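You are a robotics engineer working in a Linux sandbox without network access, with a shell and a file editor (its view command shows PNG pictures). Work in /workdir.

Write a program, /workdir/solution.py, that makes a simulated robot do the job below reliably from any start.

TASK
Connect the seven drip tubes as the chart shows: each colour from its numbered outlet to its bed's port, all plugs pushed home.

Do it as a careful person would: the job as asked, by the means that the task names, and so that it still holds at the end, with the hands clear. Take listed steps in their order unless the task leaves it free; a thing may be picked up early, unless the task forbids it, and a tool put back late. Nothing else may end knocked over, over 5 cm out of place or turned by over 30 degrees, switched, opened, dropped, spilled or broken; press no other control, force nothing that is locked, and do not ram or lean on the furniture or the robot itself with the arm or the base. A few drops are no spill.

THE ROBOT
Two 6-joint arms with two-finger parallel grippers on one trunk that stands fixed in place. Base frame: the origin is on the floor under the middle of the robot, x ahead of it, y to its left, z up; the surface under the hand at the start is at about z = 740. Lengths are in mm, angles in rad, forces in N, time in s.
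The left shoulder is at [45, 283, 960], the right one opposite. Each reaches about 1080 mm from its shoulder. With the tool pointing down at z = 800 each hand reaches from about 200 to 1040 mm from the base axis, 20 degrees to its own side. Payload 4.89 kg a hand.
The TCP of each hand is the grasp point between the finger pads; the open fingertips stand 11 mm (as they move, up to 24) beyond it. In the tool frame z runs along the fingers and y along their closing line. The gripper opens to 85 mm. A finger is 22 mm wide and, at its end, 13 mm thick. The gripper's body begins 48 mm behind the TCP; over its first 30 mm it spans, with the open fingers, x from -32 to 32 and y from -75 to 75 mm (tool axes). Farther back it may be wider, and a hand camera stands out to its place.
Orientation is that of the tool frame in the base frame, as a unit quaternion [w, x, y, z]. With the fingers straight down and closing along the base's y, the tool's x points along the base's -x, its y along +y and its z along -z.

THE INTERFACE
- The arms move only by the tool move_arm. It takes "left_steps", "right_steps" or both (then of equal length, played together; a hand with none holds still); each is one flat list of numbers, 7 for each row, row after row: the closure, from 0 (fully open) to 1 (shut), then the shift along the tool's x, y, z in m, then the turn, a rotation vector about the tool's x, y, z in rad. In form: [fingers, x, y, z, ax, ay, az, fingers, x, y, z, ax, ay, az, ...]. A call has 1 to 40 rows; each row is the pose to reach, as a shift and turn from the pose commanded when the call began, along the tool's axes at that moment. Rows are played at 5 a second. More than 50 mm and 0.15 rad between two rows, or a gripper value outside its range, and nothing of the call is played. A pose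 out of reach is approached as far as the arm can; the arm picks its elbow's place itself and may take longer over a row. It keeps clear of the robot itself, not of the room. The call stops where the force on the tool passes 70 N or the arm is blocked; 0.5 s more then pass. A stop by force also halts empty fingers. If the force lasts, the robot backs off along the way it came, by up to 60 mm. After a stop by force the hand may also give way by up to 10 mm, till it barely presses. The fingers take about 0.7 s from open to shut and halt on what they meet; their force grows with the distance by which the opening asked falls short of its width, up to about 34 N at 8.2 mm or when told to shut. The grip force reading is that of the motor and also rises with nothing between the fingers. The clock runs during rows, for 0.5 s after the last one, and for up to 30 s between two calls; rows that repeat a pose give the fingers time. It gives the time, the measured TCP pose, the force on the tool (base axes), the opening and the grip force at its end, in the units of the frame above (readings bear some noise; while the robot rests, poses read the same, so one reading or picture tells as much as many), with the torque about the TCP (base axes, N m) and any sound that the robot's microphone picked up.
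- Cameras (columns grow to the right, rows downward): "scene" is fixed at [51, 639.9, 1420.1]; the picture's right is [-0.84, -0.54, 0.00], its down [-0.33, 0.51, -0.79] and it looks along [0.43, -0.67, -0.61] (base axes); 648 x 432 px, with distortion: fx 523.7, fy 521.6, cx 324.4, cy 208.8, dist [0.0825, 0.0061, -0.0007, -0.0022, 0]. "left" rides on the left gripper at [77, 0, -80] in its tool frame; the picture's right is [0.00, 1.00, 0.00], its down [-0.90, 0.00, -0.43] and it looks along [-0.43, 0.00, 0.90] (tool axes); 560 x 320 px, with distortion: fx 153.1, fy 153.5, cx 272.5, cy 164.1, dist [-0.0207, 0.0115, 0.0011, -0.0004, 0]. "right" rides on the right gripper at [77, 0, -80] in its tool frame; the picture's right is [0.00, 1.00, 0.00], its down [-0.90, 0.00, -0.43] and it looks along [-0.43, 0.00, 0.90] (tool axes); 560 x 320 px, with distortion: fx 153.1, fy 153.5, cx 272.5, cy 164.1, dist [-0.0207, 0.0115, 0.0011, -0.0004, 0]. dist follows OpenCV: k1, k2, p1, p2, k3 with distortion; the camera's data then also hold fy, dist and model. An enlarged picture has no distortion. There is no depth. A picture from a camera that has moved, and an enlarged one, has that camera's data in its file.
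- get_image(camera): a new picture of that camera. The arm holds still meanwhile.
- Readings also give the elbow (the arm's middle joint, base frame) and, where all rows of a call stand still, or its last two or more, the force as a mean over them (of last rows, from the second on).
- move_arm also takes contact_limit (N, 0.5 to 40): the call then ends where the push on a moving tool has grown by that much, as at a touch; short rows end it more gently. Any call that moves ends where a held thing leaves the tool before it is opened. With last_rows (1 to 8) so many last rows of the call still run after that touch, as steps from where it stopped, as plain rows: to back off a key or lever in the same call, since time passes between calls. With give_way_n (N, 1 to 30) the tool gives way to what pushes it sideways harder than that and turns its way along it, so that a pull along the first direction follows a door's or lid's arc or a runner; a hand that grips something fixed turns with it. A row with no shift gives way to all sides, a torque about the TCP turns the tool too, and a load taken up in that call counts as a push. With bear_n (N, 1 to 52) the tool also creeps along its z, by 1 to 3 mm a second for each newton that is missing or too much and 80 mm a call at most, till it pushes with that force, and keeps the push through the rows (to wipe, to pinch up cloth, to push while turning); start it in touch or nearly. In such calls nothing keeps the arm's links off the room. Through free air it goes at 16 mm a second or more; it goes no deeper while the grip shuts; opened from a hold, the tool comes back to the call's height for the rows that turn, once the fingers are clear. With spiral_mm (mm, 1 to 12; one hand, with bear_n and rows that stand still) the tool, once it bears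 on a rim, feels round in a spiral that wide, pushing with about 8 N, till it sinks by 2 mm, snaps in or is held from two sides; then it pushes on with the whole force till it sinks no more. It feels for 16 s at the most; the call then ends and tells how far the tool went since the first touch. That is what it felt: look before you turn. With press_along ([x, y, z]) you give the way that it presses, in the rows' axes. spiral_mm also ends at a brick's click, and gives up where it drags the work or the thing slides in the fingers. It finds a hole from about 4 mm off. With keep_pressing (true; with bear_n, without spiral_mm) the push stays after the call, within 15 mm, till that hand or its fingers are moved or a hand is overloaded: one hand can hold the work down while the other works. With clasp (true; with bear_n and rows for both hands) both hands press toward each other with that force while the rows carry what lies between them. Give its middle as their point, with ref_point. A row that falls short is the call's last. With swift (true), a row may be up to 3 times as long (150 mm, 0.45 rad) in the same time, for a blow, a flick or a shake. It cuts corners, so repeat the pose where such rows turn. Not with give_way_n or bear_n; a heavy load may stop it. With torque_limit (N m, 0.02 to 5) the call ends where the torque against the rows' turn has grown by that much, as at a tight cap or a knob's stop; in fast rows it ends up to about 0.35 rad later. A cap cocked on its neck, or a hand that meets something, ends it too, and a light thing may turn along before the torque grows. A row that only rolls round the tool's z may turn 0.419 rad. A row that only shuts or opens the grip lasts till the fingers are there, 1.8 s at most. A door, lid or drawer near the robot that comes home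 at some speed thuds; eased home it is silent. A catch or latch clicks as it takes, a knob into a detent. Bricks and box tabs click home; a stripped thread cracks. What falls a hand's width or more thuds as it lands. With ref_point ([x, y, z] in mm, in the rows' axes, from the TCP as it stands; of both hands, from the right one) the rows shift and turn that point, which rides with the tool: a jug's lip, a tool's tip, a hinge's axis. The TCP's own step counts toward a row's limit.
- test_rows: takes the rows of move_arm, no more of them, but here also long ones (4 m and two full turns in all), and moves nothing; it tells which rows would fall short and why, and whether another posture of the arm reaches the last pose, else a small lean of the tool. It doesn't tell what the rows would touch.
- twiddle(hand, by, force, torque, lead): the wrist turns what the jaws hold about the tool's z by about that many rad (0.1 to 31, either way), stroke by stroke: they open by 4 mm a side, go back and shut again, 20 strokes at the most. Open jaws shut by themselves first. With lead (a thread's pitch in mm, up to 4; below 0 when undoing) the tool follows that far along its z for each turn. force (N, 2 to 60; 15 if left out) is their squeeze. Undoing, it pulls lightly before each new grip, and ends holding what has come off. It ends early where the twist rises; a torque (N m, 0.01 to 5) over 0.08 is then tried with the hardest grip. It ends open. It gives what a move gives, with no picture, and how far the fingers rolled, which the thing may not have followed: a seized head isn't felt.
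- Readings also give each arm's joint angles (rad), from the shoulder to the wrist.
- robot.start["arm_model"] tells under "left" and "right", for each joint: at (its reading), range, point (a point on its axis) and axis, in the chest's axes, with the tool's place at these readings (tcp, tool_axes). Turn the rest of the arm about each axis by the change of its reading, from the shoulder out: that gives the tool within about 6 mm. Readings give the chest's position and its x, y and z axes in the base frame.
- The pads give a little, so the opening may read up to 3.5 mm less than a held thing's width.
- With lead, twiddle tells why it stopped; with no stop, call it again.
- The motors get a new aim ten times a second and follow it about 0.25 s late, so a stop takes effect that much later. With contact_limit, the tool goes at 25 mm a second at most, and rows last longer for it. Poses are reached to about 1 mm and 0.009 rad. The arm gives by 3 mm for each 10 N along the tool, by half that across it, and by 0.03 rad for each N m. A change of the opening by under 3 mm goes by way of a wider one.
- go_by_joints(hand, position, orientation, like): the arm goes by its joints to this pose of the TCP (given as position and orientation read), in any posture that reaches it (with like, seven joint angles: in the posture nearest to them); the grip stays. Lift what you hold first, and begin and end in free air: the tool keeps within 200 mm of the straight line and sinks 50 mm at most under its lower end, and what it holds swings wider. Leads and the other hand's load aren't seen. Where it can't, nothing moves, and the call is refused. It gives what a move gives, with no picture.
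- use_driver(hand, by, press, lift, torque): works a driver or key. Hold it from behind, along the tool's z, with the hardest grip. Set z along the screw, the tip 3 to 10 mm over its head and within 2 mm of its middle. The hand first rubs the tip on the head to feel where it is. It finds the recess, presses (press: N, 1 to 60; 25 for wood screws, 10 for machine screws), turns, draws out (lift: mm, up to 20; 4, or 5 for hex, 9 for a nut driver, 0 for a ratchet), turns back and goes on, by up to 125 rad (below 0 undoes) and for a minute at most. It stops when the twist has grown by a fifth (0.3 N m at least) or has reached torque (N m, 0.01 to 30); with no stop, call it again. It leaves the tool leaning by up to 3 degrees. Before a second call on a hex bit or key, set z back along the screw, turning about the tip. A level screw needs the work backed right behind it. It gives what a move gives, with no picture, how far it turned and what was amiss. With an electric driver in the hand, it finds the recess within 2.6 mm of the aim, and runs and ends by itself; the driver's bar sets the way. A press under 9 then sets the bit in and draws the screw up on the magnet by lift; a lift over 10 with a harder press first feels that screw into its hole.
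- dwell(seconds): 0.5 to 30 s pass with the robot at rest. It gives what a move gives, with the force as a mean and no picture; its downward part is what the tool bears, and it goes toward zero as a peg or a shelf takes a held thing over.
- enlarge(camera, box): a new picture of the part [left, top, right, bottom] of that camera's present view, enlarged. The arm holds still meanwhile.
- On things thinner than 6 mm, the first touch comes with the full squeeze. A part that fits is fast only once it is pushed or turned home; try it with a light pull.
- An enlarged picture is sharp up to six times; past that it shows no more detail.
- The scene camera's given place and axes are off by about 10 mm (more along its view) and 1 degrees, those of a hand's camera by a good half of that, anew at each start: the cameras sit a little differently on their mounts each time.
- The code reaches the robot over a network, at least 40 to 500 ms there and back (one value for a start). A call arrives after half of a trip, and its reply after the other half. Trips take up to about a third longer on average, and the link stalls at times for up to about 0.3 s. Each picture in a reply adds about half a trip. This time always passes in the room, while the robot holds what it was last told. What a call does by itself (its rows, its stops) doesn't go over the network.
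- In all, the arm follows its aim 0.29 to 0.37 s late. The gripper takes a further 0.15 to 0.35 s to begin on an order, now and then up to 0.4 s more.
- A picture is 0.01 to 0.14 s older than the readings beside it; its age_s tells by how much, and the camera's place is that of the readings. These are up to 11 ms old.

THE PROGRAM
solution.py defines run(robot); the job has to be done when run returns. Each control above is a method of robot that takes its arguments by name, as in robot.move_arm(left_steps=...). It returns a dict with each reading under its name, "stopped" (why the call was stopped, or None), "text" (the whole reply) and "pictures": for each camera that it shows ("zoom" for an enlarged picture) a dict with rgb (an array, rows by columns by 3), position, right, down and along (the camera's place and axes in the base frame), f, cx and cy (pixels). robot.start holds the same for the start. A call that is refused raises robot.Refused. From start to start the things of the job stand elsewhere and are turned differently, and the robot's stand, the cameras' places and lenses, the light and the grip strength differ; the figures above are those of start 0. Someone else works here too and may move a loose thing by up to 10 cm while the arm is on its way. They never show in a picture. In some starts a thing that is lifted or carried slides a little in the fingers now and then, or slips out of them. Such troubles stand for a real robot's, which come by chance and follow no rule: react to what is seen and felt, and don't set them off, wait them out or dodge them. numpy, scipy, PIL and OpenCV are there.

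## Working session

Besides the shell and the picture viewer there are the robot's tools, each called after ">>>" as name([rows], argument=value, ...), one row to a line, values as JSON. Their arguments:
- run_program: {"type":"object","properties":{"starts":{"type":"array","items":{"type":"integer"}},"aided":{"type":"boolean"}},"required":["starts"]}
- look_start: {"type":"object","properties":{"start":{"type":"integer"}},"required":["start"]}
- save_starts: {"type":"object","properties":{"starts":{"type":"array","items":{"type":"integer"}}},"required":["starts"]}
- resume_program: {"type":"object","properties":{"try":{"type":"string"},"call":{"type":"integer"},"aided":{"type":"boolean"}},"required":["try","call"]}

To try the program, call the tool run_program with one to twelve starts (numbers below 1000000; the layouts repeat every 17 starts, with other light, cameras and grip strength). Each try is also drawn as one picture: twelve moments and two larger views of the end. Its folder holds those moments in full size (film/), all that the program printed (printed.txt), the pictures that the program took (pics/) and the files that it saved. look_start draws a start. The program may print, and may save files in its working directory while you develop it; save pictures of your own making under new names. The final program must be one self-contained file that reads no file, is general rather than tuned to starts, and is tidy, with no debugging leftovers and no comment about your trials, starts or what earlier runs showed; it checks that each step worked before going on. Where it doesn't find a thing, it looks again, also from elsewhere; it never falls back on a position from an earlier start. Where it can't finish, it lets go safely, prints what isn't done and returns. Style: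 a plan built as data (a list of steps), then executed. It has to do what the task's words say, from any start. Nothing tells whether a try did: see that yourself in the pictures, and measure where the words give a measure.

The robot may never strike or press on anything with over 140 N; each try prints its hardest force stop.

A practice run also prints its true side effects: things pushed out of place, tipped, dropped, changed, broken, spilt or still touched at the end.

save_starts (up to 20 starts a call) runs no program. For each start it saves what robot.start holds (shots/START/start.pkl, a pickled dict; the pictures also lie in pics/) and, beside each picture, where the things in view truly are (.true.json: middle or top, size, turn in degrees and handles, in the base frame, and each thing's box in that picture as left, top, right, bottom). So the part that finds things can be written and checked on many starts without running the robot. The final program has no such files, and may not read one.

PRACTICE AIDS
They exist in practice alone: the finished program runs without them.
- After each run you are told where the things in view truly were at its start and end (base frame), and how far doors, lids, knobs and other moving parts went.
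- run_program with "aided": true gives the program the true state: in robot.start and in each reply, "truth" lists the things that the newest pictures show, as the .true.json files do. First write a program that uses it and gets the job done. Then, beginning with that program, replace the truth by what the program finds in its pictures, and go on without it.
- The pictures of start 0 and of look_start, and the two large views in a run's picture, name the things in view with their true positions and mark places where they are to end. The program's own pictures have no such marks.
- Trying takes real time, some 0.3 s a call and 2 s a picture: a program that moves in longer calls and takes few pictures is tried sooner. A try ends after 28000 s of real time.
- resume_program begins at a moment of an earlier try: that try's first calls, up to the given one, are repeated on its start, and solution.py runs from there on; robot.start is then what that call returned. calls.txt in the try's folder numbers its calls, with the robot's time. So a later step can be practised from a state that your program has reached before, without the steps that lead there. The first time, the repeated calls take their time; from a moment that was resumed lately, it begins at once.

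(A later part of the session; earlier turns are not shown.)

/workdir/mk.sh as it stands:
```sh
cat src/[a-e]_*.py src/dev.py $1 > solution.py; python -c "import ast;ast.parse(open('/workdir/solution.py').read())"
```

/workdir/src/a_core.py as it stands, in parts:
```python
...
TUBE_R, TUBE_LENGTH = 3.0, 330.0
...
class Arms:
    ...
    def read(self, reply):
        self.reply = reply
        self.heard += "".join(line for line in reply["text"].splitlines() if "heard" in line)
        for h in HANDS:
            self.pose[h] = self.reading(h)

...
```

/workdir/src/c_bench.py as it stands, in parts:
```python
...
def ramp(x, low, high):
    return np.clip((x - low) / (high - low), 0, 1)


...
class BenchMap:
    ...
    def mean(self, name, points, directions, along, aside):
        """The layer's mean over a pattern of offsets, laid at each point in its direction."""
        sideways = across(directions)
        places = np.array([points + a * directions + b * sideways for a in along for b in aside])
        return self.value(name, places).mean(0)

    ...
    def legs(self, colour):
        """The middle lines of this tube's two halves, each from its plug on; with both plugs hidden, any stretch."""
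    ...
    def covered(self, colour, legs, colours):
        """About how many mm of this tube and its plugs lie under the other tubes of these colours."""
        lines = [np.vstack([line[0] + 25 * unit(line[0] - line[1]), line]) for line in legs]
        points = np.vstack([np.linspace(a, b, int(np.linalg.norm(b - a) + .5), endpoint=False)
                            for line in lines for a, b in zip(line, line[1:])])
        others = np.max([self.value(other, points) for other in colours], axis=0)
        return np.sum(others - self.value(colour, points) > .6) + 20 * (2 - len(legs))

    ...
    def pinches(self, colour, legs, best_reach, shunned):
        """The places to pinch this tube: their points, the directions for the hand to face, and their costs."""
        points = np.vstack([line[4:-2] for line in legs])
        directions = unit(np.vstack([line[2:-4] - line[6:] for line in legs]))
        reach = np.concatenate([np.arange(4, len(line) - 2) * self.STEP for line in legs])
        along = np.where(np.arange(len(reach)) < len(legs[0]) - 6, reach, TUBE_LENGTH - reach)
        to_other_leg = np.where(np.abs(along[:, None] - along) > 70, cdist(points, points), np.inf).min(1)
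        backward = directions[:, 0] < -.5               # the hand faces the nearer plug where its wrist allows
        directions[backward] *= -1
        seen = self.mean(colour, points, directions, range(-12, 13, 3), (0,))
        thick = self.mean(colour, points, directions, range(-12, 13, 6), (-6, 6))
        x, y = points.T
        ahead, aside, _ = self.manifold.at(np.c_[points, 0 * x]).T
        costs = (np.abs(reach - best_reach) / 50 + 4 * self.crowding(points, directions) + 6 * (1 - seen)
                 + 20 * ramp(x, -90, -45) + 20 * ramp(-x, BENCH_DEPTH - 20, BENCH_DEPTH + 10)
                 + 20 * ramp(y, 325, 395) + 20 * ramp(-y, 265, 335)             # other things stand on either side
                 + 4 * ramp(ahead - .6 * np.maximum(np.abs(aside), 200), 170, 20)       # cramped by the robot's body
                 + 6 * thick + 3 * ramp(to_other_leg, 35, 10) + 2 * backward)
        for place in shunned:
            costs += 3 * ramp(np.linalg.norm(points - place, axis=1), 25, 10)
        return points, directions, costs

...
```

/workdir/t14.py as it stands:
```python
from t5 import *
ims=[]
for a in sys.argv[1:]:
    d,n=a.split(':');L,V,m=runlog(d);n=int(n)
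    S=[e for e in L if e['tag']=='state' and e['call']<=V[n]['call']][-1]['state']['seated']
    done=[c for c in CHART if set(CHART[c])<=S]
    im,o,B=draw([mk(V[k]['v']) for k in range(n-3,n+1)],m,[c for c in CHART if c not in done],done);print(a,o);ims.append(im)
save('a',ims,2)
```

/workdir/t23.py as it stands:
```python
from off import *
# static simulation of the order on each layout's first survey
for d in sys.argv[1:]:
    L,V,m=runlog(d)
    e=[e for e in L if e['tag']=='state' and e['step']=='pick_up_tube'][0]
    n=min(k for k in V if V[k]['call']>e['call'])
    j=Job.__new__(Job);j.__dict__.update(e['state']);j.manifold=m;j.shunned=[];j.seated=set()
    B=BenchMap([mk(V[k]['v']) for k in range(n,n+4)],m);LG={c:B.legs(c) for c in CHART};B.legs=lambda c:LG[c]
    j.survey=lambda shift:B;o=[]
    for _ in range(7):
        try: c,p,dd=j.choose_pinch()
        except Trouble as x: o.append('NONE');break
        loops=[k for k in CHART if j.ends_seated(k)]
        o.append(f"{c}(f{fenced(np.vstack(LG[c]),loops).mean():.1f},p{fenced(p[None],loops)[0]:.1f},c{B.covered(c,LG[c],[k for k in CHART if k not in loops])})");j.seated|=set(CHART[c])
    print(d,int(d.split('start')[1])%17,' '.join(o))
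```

View /workdir/v/c.png

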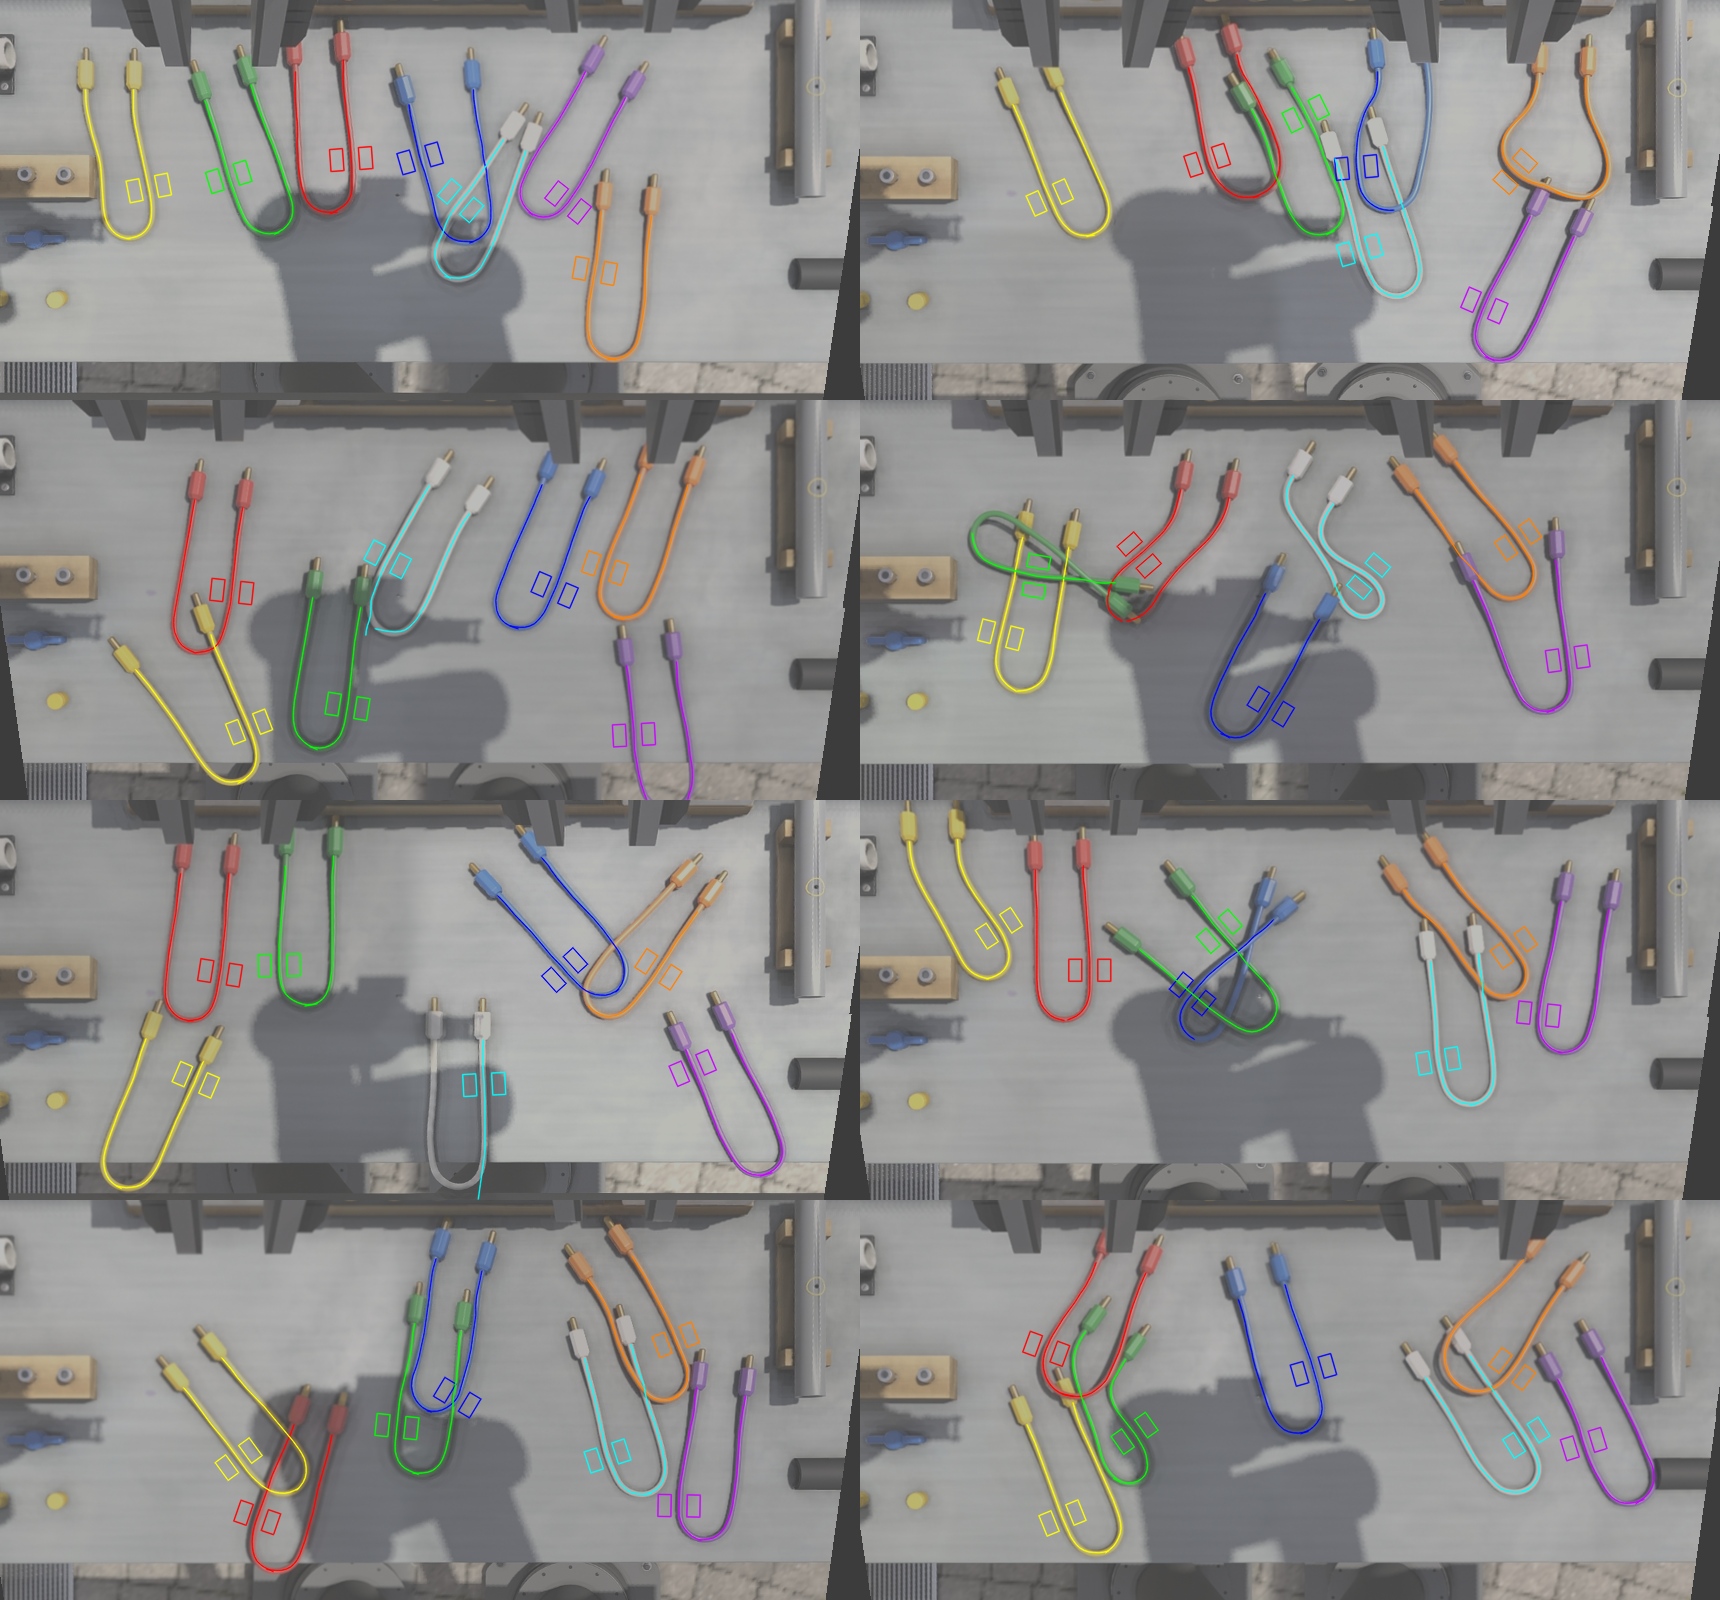

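View /workdir/v/b.png

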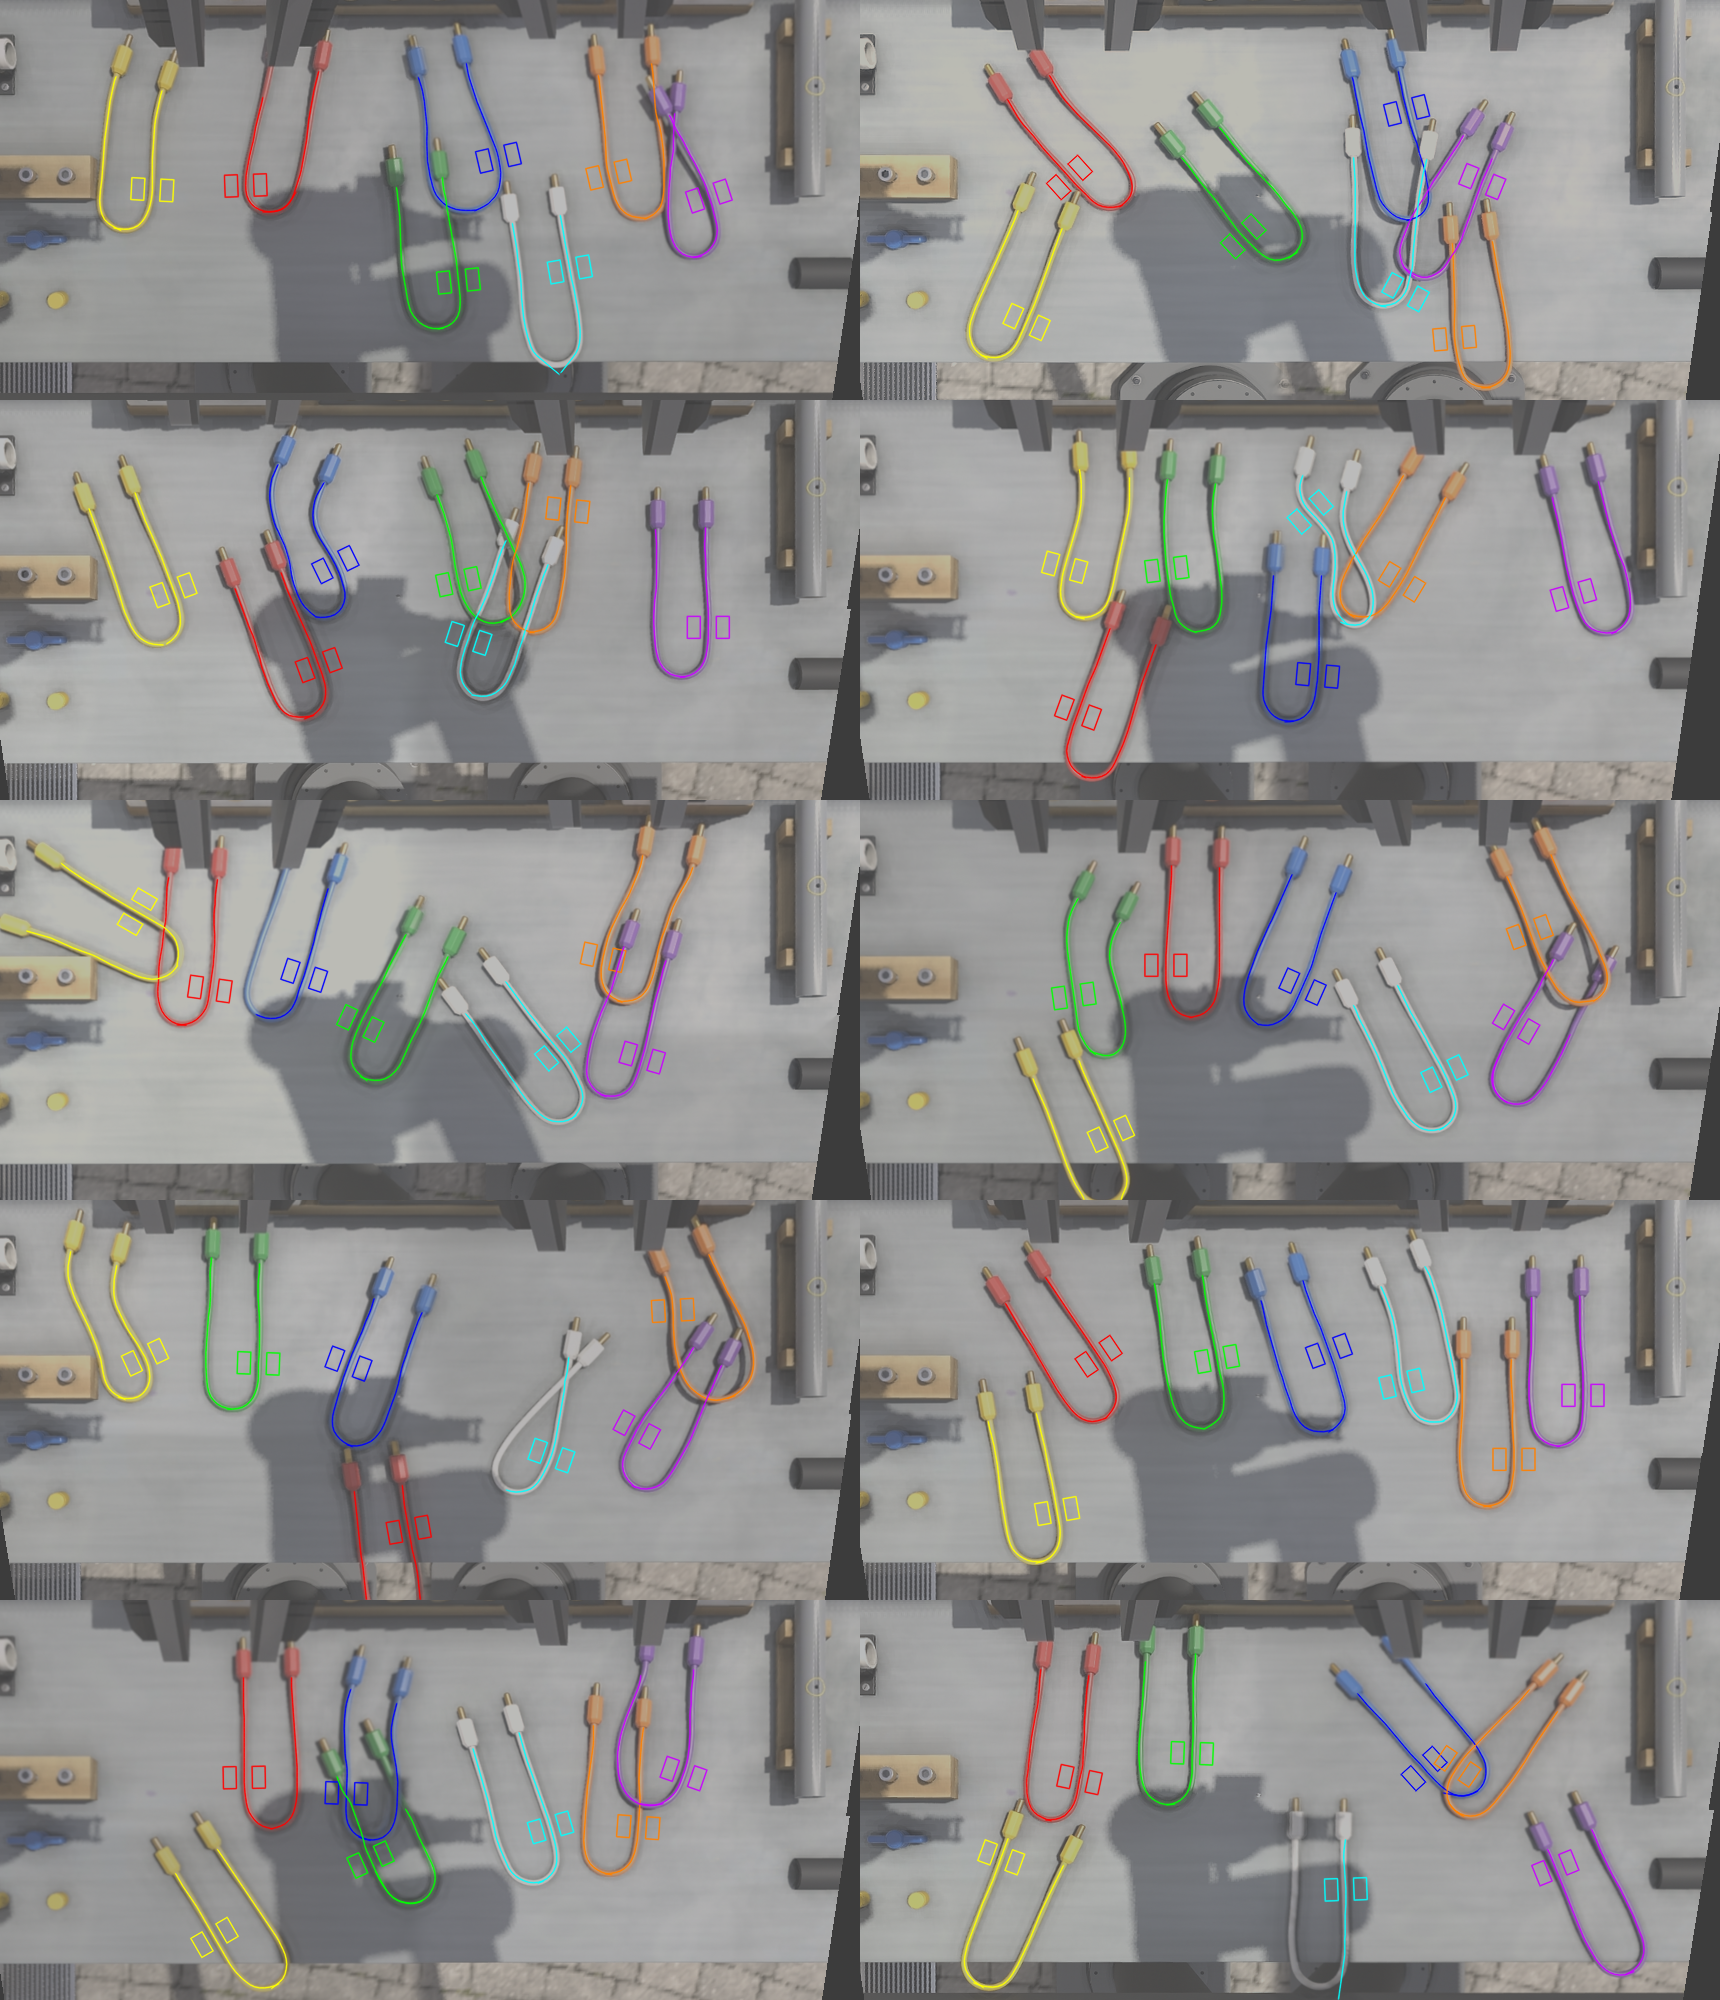

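```bash
cd /workdir && python - <<'E'
def sub(f,a,b):
    s=open(f).read(); assert s.count(a)==1,(f,a,s.count(a)); open(f,'w').write(s.replace(a,b))
c='src/c_bench.py'
sub(c,'''        along = np.where(np.arange(len(reach)) < len(legs[0]) - 6, reach, TUBE_LENGTH - reach)
        to_other_leg = np.where(np.abs(along[:, None] - along) > 70, cdist(points, points), np.inf).min(1)
''','')
sub(c,'''        thick = self.mean(colour, points, directions, range(-12, 13, 6), (-6, 6))
''','''        doubled = self.mean(colour, points, directions, (-12, 0, 12), np.r_[-28:-5:2, 6:29:2])
''')
sub(c,"+ 6 * thick + 3 * ramp(to_other_leg, 35, 10) + 2 * backward)","+ 28 * doubled + 2 * backward)")
sub(c,"+ 20 * (2 - len(legs))","+ 6 * (2 - len(legs))")
E
sed -n '/def pinches/,/def recentre/p' src/c_bench.py
python t14.py 032_start21:73 027_start37:69 027_start22:22 027_start29:153 027_start25:22 027_start31:22
python t23.py 027_start17 024_start18 027_start19 027_start37 032_start21 027_start22 027_start40 024_start24 027_start25 027_start26 024_start27 027_start28 027_start29 027_start30 027_start31 024_start32 024_start33
```

```text
    def pinches(self, colour, legs, best_reach, shunned):
        """The places to pinch this tube: their points, the directions for the hand to face, and their costs."""
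        points = np.vstack([line[4:-2] for line in legs])
        directions = unit(np.vstack([line[2:-4] - line[6:] for line in legs]))
        reach = np.concatenate([np.arange(4, len(line) - 2) * self.STEP for line in legs])
        backward = directions[:, 0] < -.5               # the hand faces the nearer plug where its wrist allows
        directions[backward] *= -1
        seen = self.mean(colour, points, directions, range(-12, 13, 3), (0,))
        doubled = self.mean(colour, points, directions, (-12, 0, 12), np.r_[-28:-5:2, 6:29:2])
        x, y = points.T
        ahead, aside, _ = self.manifold.at(np.c_[points, 0 * x]).T
        costs = (np.abs(reach - best_reach) / 50 + 4 * self.crowding(points, directions) + 6 * (1 - seen)
                 + 20 * ramp(x, -90, -45) + 20 * ramp(-x, BENCH_DEPTH - 20, BENCH_DEPTH + 10)
                 + 20 * ramp(y, 325, 395) + 20 * ramp(-y, 265, 335)             # other things stand on either side
                 + 4 * ramp(ahead - .6 * np.maximum(np.abs(aside), 200), 170, 20)       # cramped by the robot's body
                 + 28 * doubled + 2 * backward)
        for place in shunned:
            costs += 3 * ramp(np.linalg.norm(points - place, axis=1), 25, 10)
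        return points, directions, costs

    def recentre(self, colour, point, direction):
032_start21:73 ['r2 0 0.2', 'g2 0 6.4', 'o2 0 0.5', 'p2 0 3.4', 'w1 6 2.6']
027_start37:69 ['r2 22 0.4', 'b2 0 0.1', 'y2 17 0.0', 'g1 6 1.1', 'o2 0 5.2']
027_start22:22 ['r2 0 0.1', 'b1 6 3.2', 'y2 0 0.1', 'g2 18 1.1', 'o2 0 0.2', 'p2 0 0.3', 'w2 10 0.0']
027_start29:153 ['o2 0 12.4']
027_start25:22 ['r2 0 0.3', 'b2 0 0.2', 'y2 0 0.1', 'g2 6 0.4', 'o2 20 0.0', 'p2 0 0.3', 'w2 0 0.9']
027_start31:22 ['r2 0 1.1', 'b2 0 0.7', 'y2 0 0.0', 'g2 0 0.1', 'o2 0 1.3', 'p2 11 0.0', 'w1 6 0.0']
027_start17 0 purple(f0.0,p0.0,c0) white(f0.0,p0.0,c0) orange(f0.0,p0.0,c0) red(f0.0,p0.0,c0) green(f0.6,p0.1,c0) yellow(f0.0,p0.0,c0) blue(f0.3,p0.0,c0)
024_start18 1 red(f0.0,p0.0,c0) green(f0.0,p0.0,c0) yellow(f0.3,p0.0,c0) orange(f0.0,p0.0,c0) purple(f0.0,p0.0,c0) white(f0.1,p0.0,c4) blue(f0.5,p0.0,c6)
027_start19 2 blue(f0.0,p0.0,c0) orange(f0.0,p0.0,c0) white(f0.0,p0.0,c0) green(f0.0,p0.0,c0) purple(f0.0,p0.0,c0) yellow(f0.0,p0.0,c0) red(f0.5,p0.2,c0)
027_start37 3 white(f0.0,p0.0,c0) purple(f0.1,p0.0,c0) orange(f0.9,p0.4,c0) green(f0.0,p0.0,c6) red(f0.5,p0.4,c0) yellow(f0.1,p0.0,c0) blue(f0.0,p0.0,c0)
032_start21 4 green(f0.0,p0.0,c0) red(f0.0,p0.0,c0) yellow(f0.0,p0.0,c0) blue(f0.0,p0.0,c9) purple(f0.0,p0.0,c0) orange(f0.6,p0.0,c15) white(f0.0,p0.0,c6)
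027_start22 5 orange(f0.0,p0.0,c0) red(f0.0,p0.0,c0) purple(f0.0,p0.0,c0) white(f0.2,p0.0,c0) yellow(f0.0,p0.0,c0) blue(f0.7,p0.0,c6) green(f0.5,p0.0,c0)
027_start40 6 orange(f0.0,p0.0,c0) white(f0.2,p0.0,c0) purple(f0.0,p0.0,c0) red(f0.0,p0.0,c0) blue(f0.1,p0.0,c0) green(f0.0,p0.0,c0) yellow(f0.1,p0.0,c0)
024_start24 7 orange(f0.0,p0.0,c0) white(f0.1,p0.0,c0) purple(f0.0,p0.0,c0) red(f0.0,p0.0,c0) blue(f0.0,p0.0,c0) green(f0.3,p0.0,c0) yellow(f0.0,p0.0,c0)
027_start25 8 red(f0.0,p0.0,c0) blue(f0.0,p0.0,c0) yellow(f0.1,p0.0,c0) green(f0.0,p0.0,c0) purple(f0.0,p0.0,c0) orange(f0.7,p0.0,c0) white(f0.0,p0.0,c0)
027_start26 9 red(f0.0,p0.0,c0) green(f0.0,p0.0,c0) yellow(f0.0,p0.0,c0) white(f0.0,p0.0,c3) blue(f0.1,p0.2,c8) orange(f0.0,p0.0,c0) purple(f0.3,p0.0,c0)
024_start27 10 blue(f0.0,p0.0,c0) green(f0.0,p0.0,c0) yellow(f0.1,p0.0,c0) red(f0.1,p0.0,c0) purple(f0.0,p0.0,c0) orange(f0.4,p0.0,c4) white(f0.1,p0.0,c0)
027_start28 11 purple(f0.0,p0.0,c0) white(f0.0,p0.0,c0) orange(f0.4,p0.0,c0) green(f0.0,p0.0,c0) yellow(f0.2,p0.0,c0) blue(f0.0,p0.0,c0) red(f0.0,p0.0,c0)
027_start29 12 orange(f0.0,p0.0,c0) purple(f0.1,p0.0,c0) white(f0.0,p0.0,c0) green(f0.0,p0.0,c0) yellow(f0.0,p0.0,c0) red(f0.1,p0.0,c0) blue(f0.6,p0.0,c6)
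027_start30 13 orange(f0.0,p0.0,c0) purple(f0.0,p0.0,c0) white(f0.0,p0.0,c0) red(f0.0,p0.0,c0) blue(f0.0,p0.0,c0) green(f0.5,p0.0,c0) yellow(f0.0,p0.0,c0)
027_start31 14 orange(f0.0,p0.0,c0) purple(f0.0,p0.0,c0) green(f0.0,p0.0,c0) blue(f0.5,p0.0,c0) yellow(f0.0,p0.0,c0) red(f0.0,p0.0,c0) white(f0.2,p0.0,c6)
024_start32 15 white(f0.0,p0.0,c0) orange(f0.2,p0.0,c0) purple(f0.3,p0.0,c0) green(f0.0,p0.0,c0) red(f0.0,p0.0,c0) blue(f0.4,p0.0,c0) yellow(f0.0,p0.0,c0)
024_start33 16 red(f0.0,p0.0,c0) purple(f0.0,p0.0,c0) orange(f0.4,p0.0,c0) white(f0.2,p0.0,c0) blue(f0.2,p0.0,c0) yellow(f0.0,p0.0,c0) green(f0.1,p0.0,c0)
```

View /workdir/v/a.png

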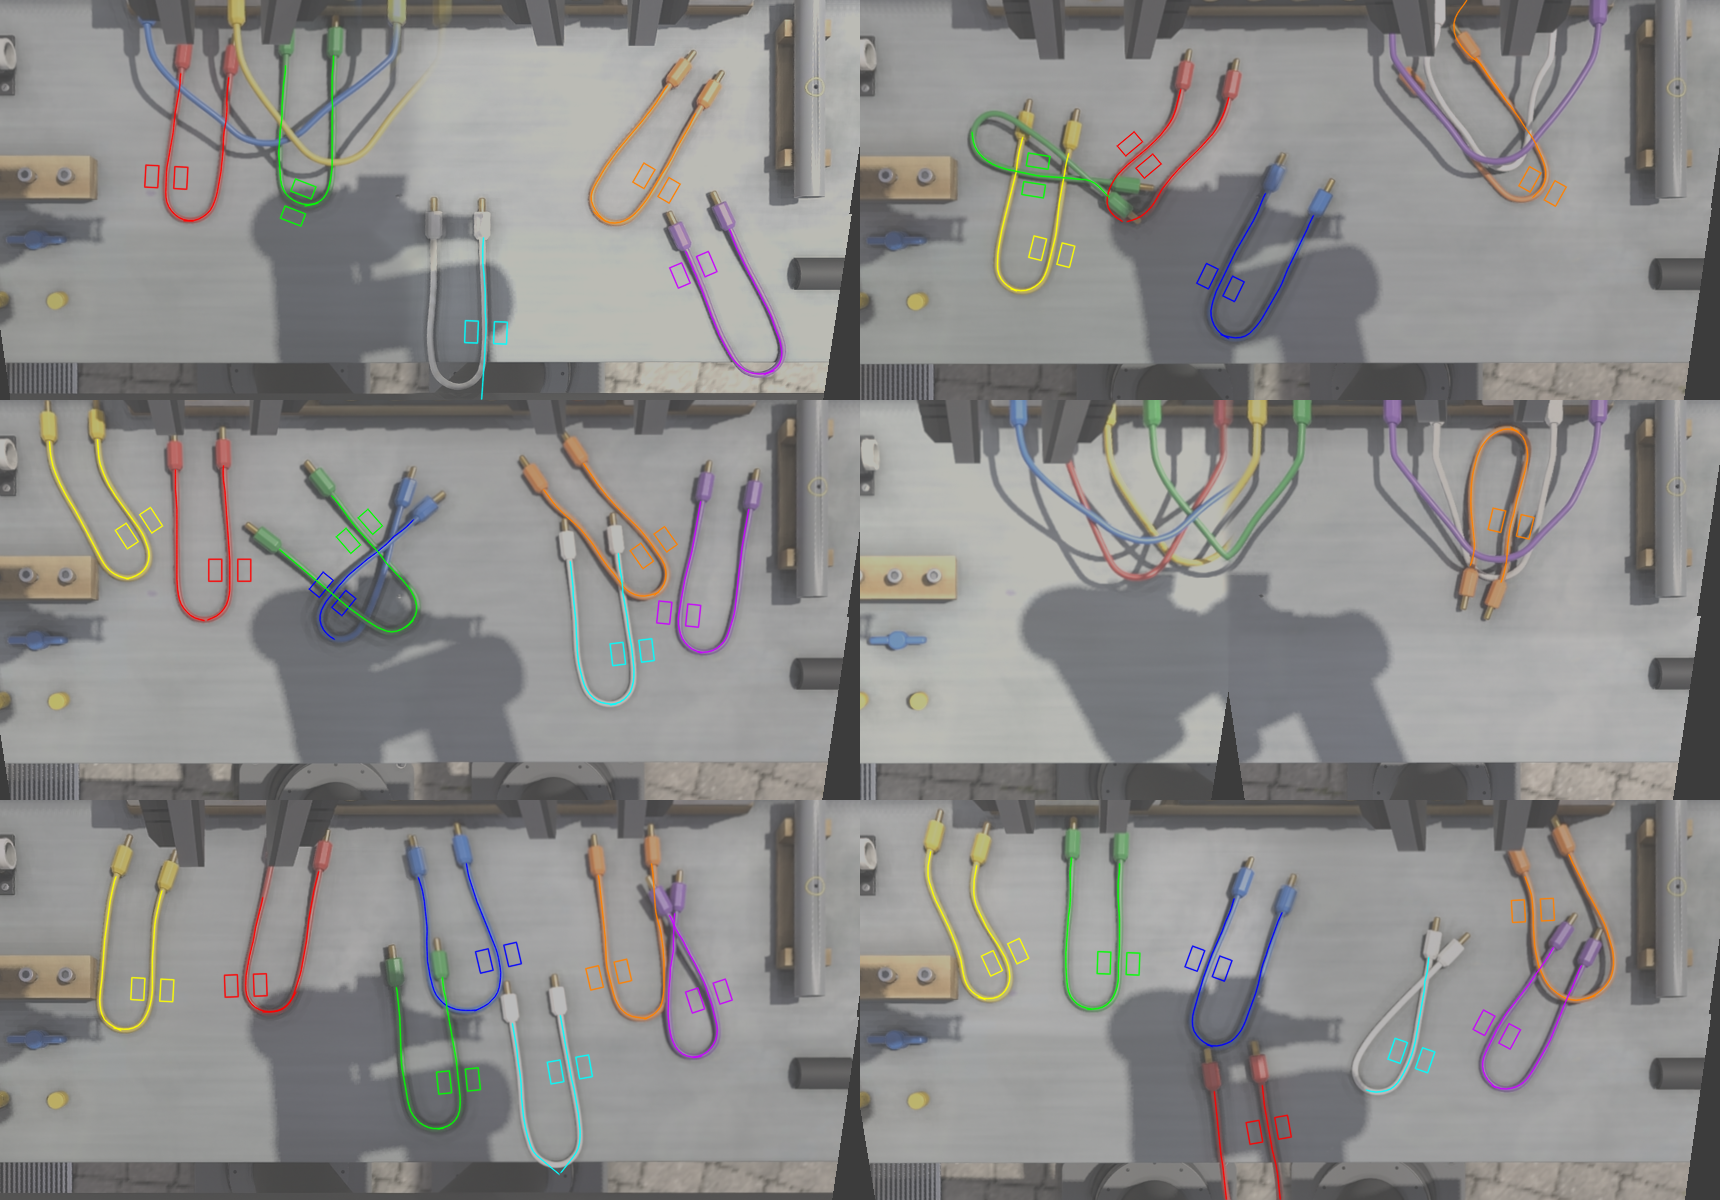

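```bash
cd /workdir && sh mk.sh && awk 'length>120' src/[a-e]_*.py
```

```text
(no output)
```

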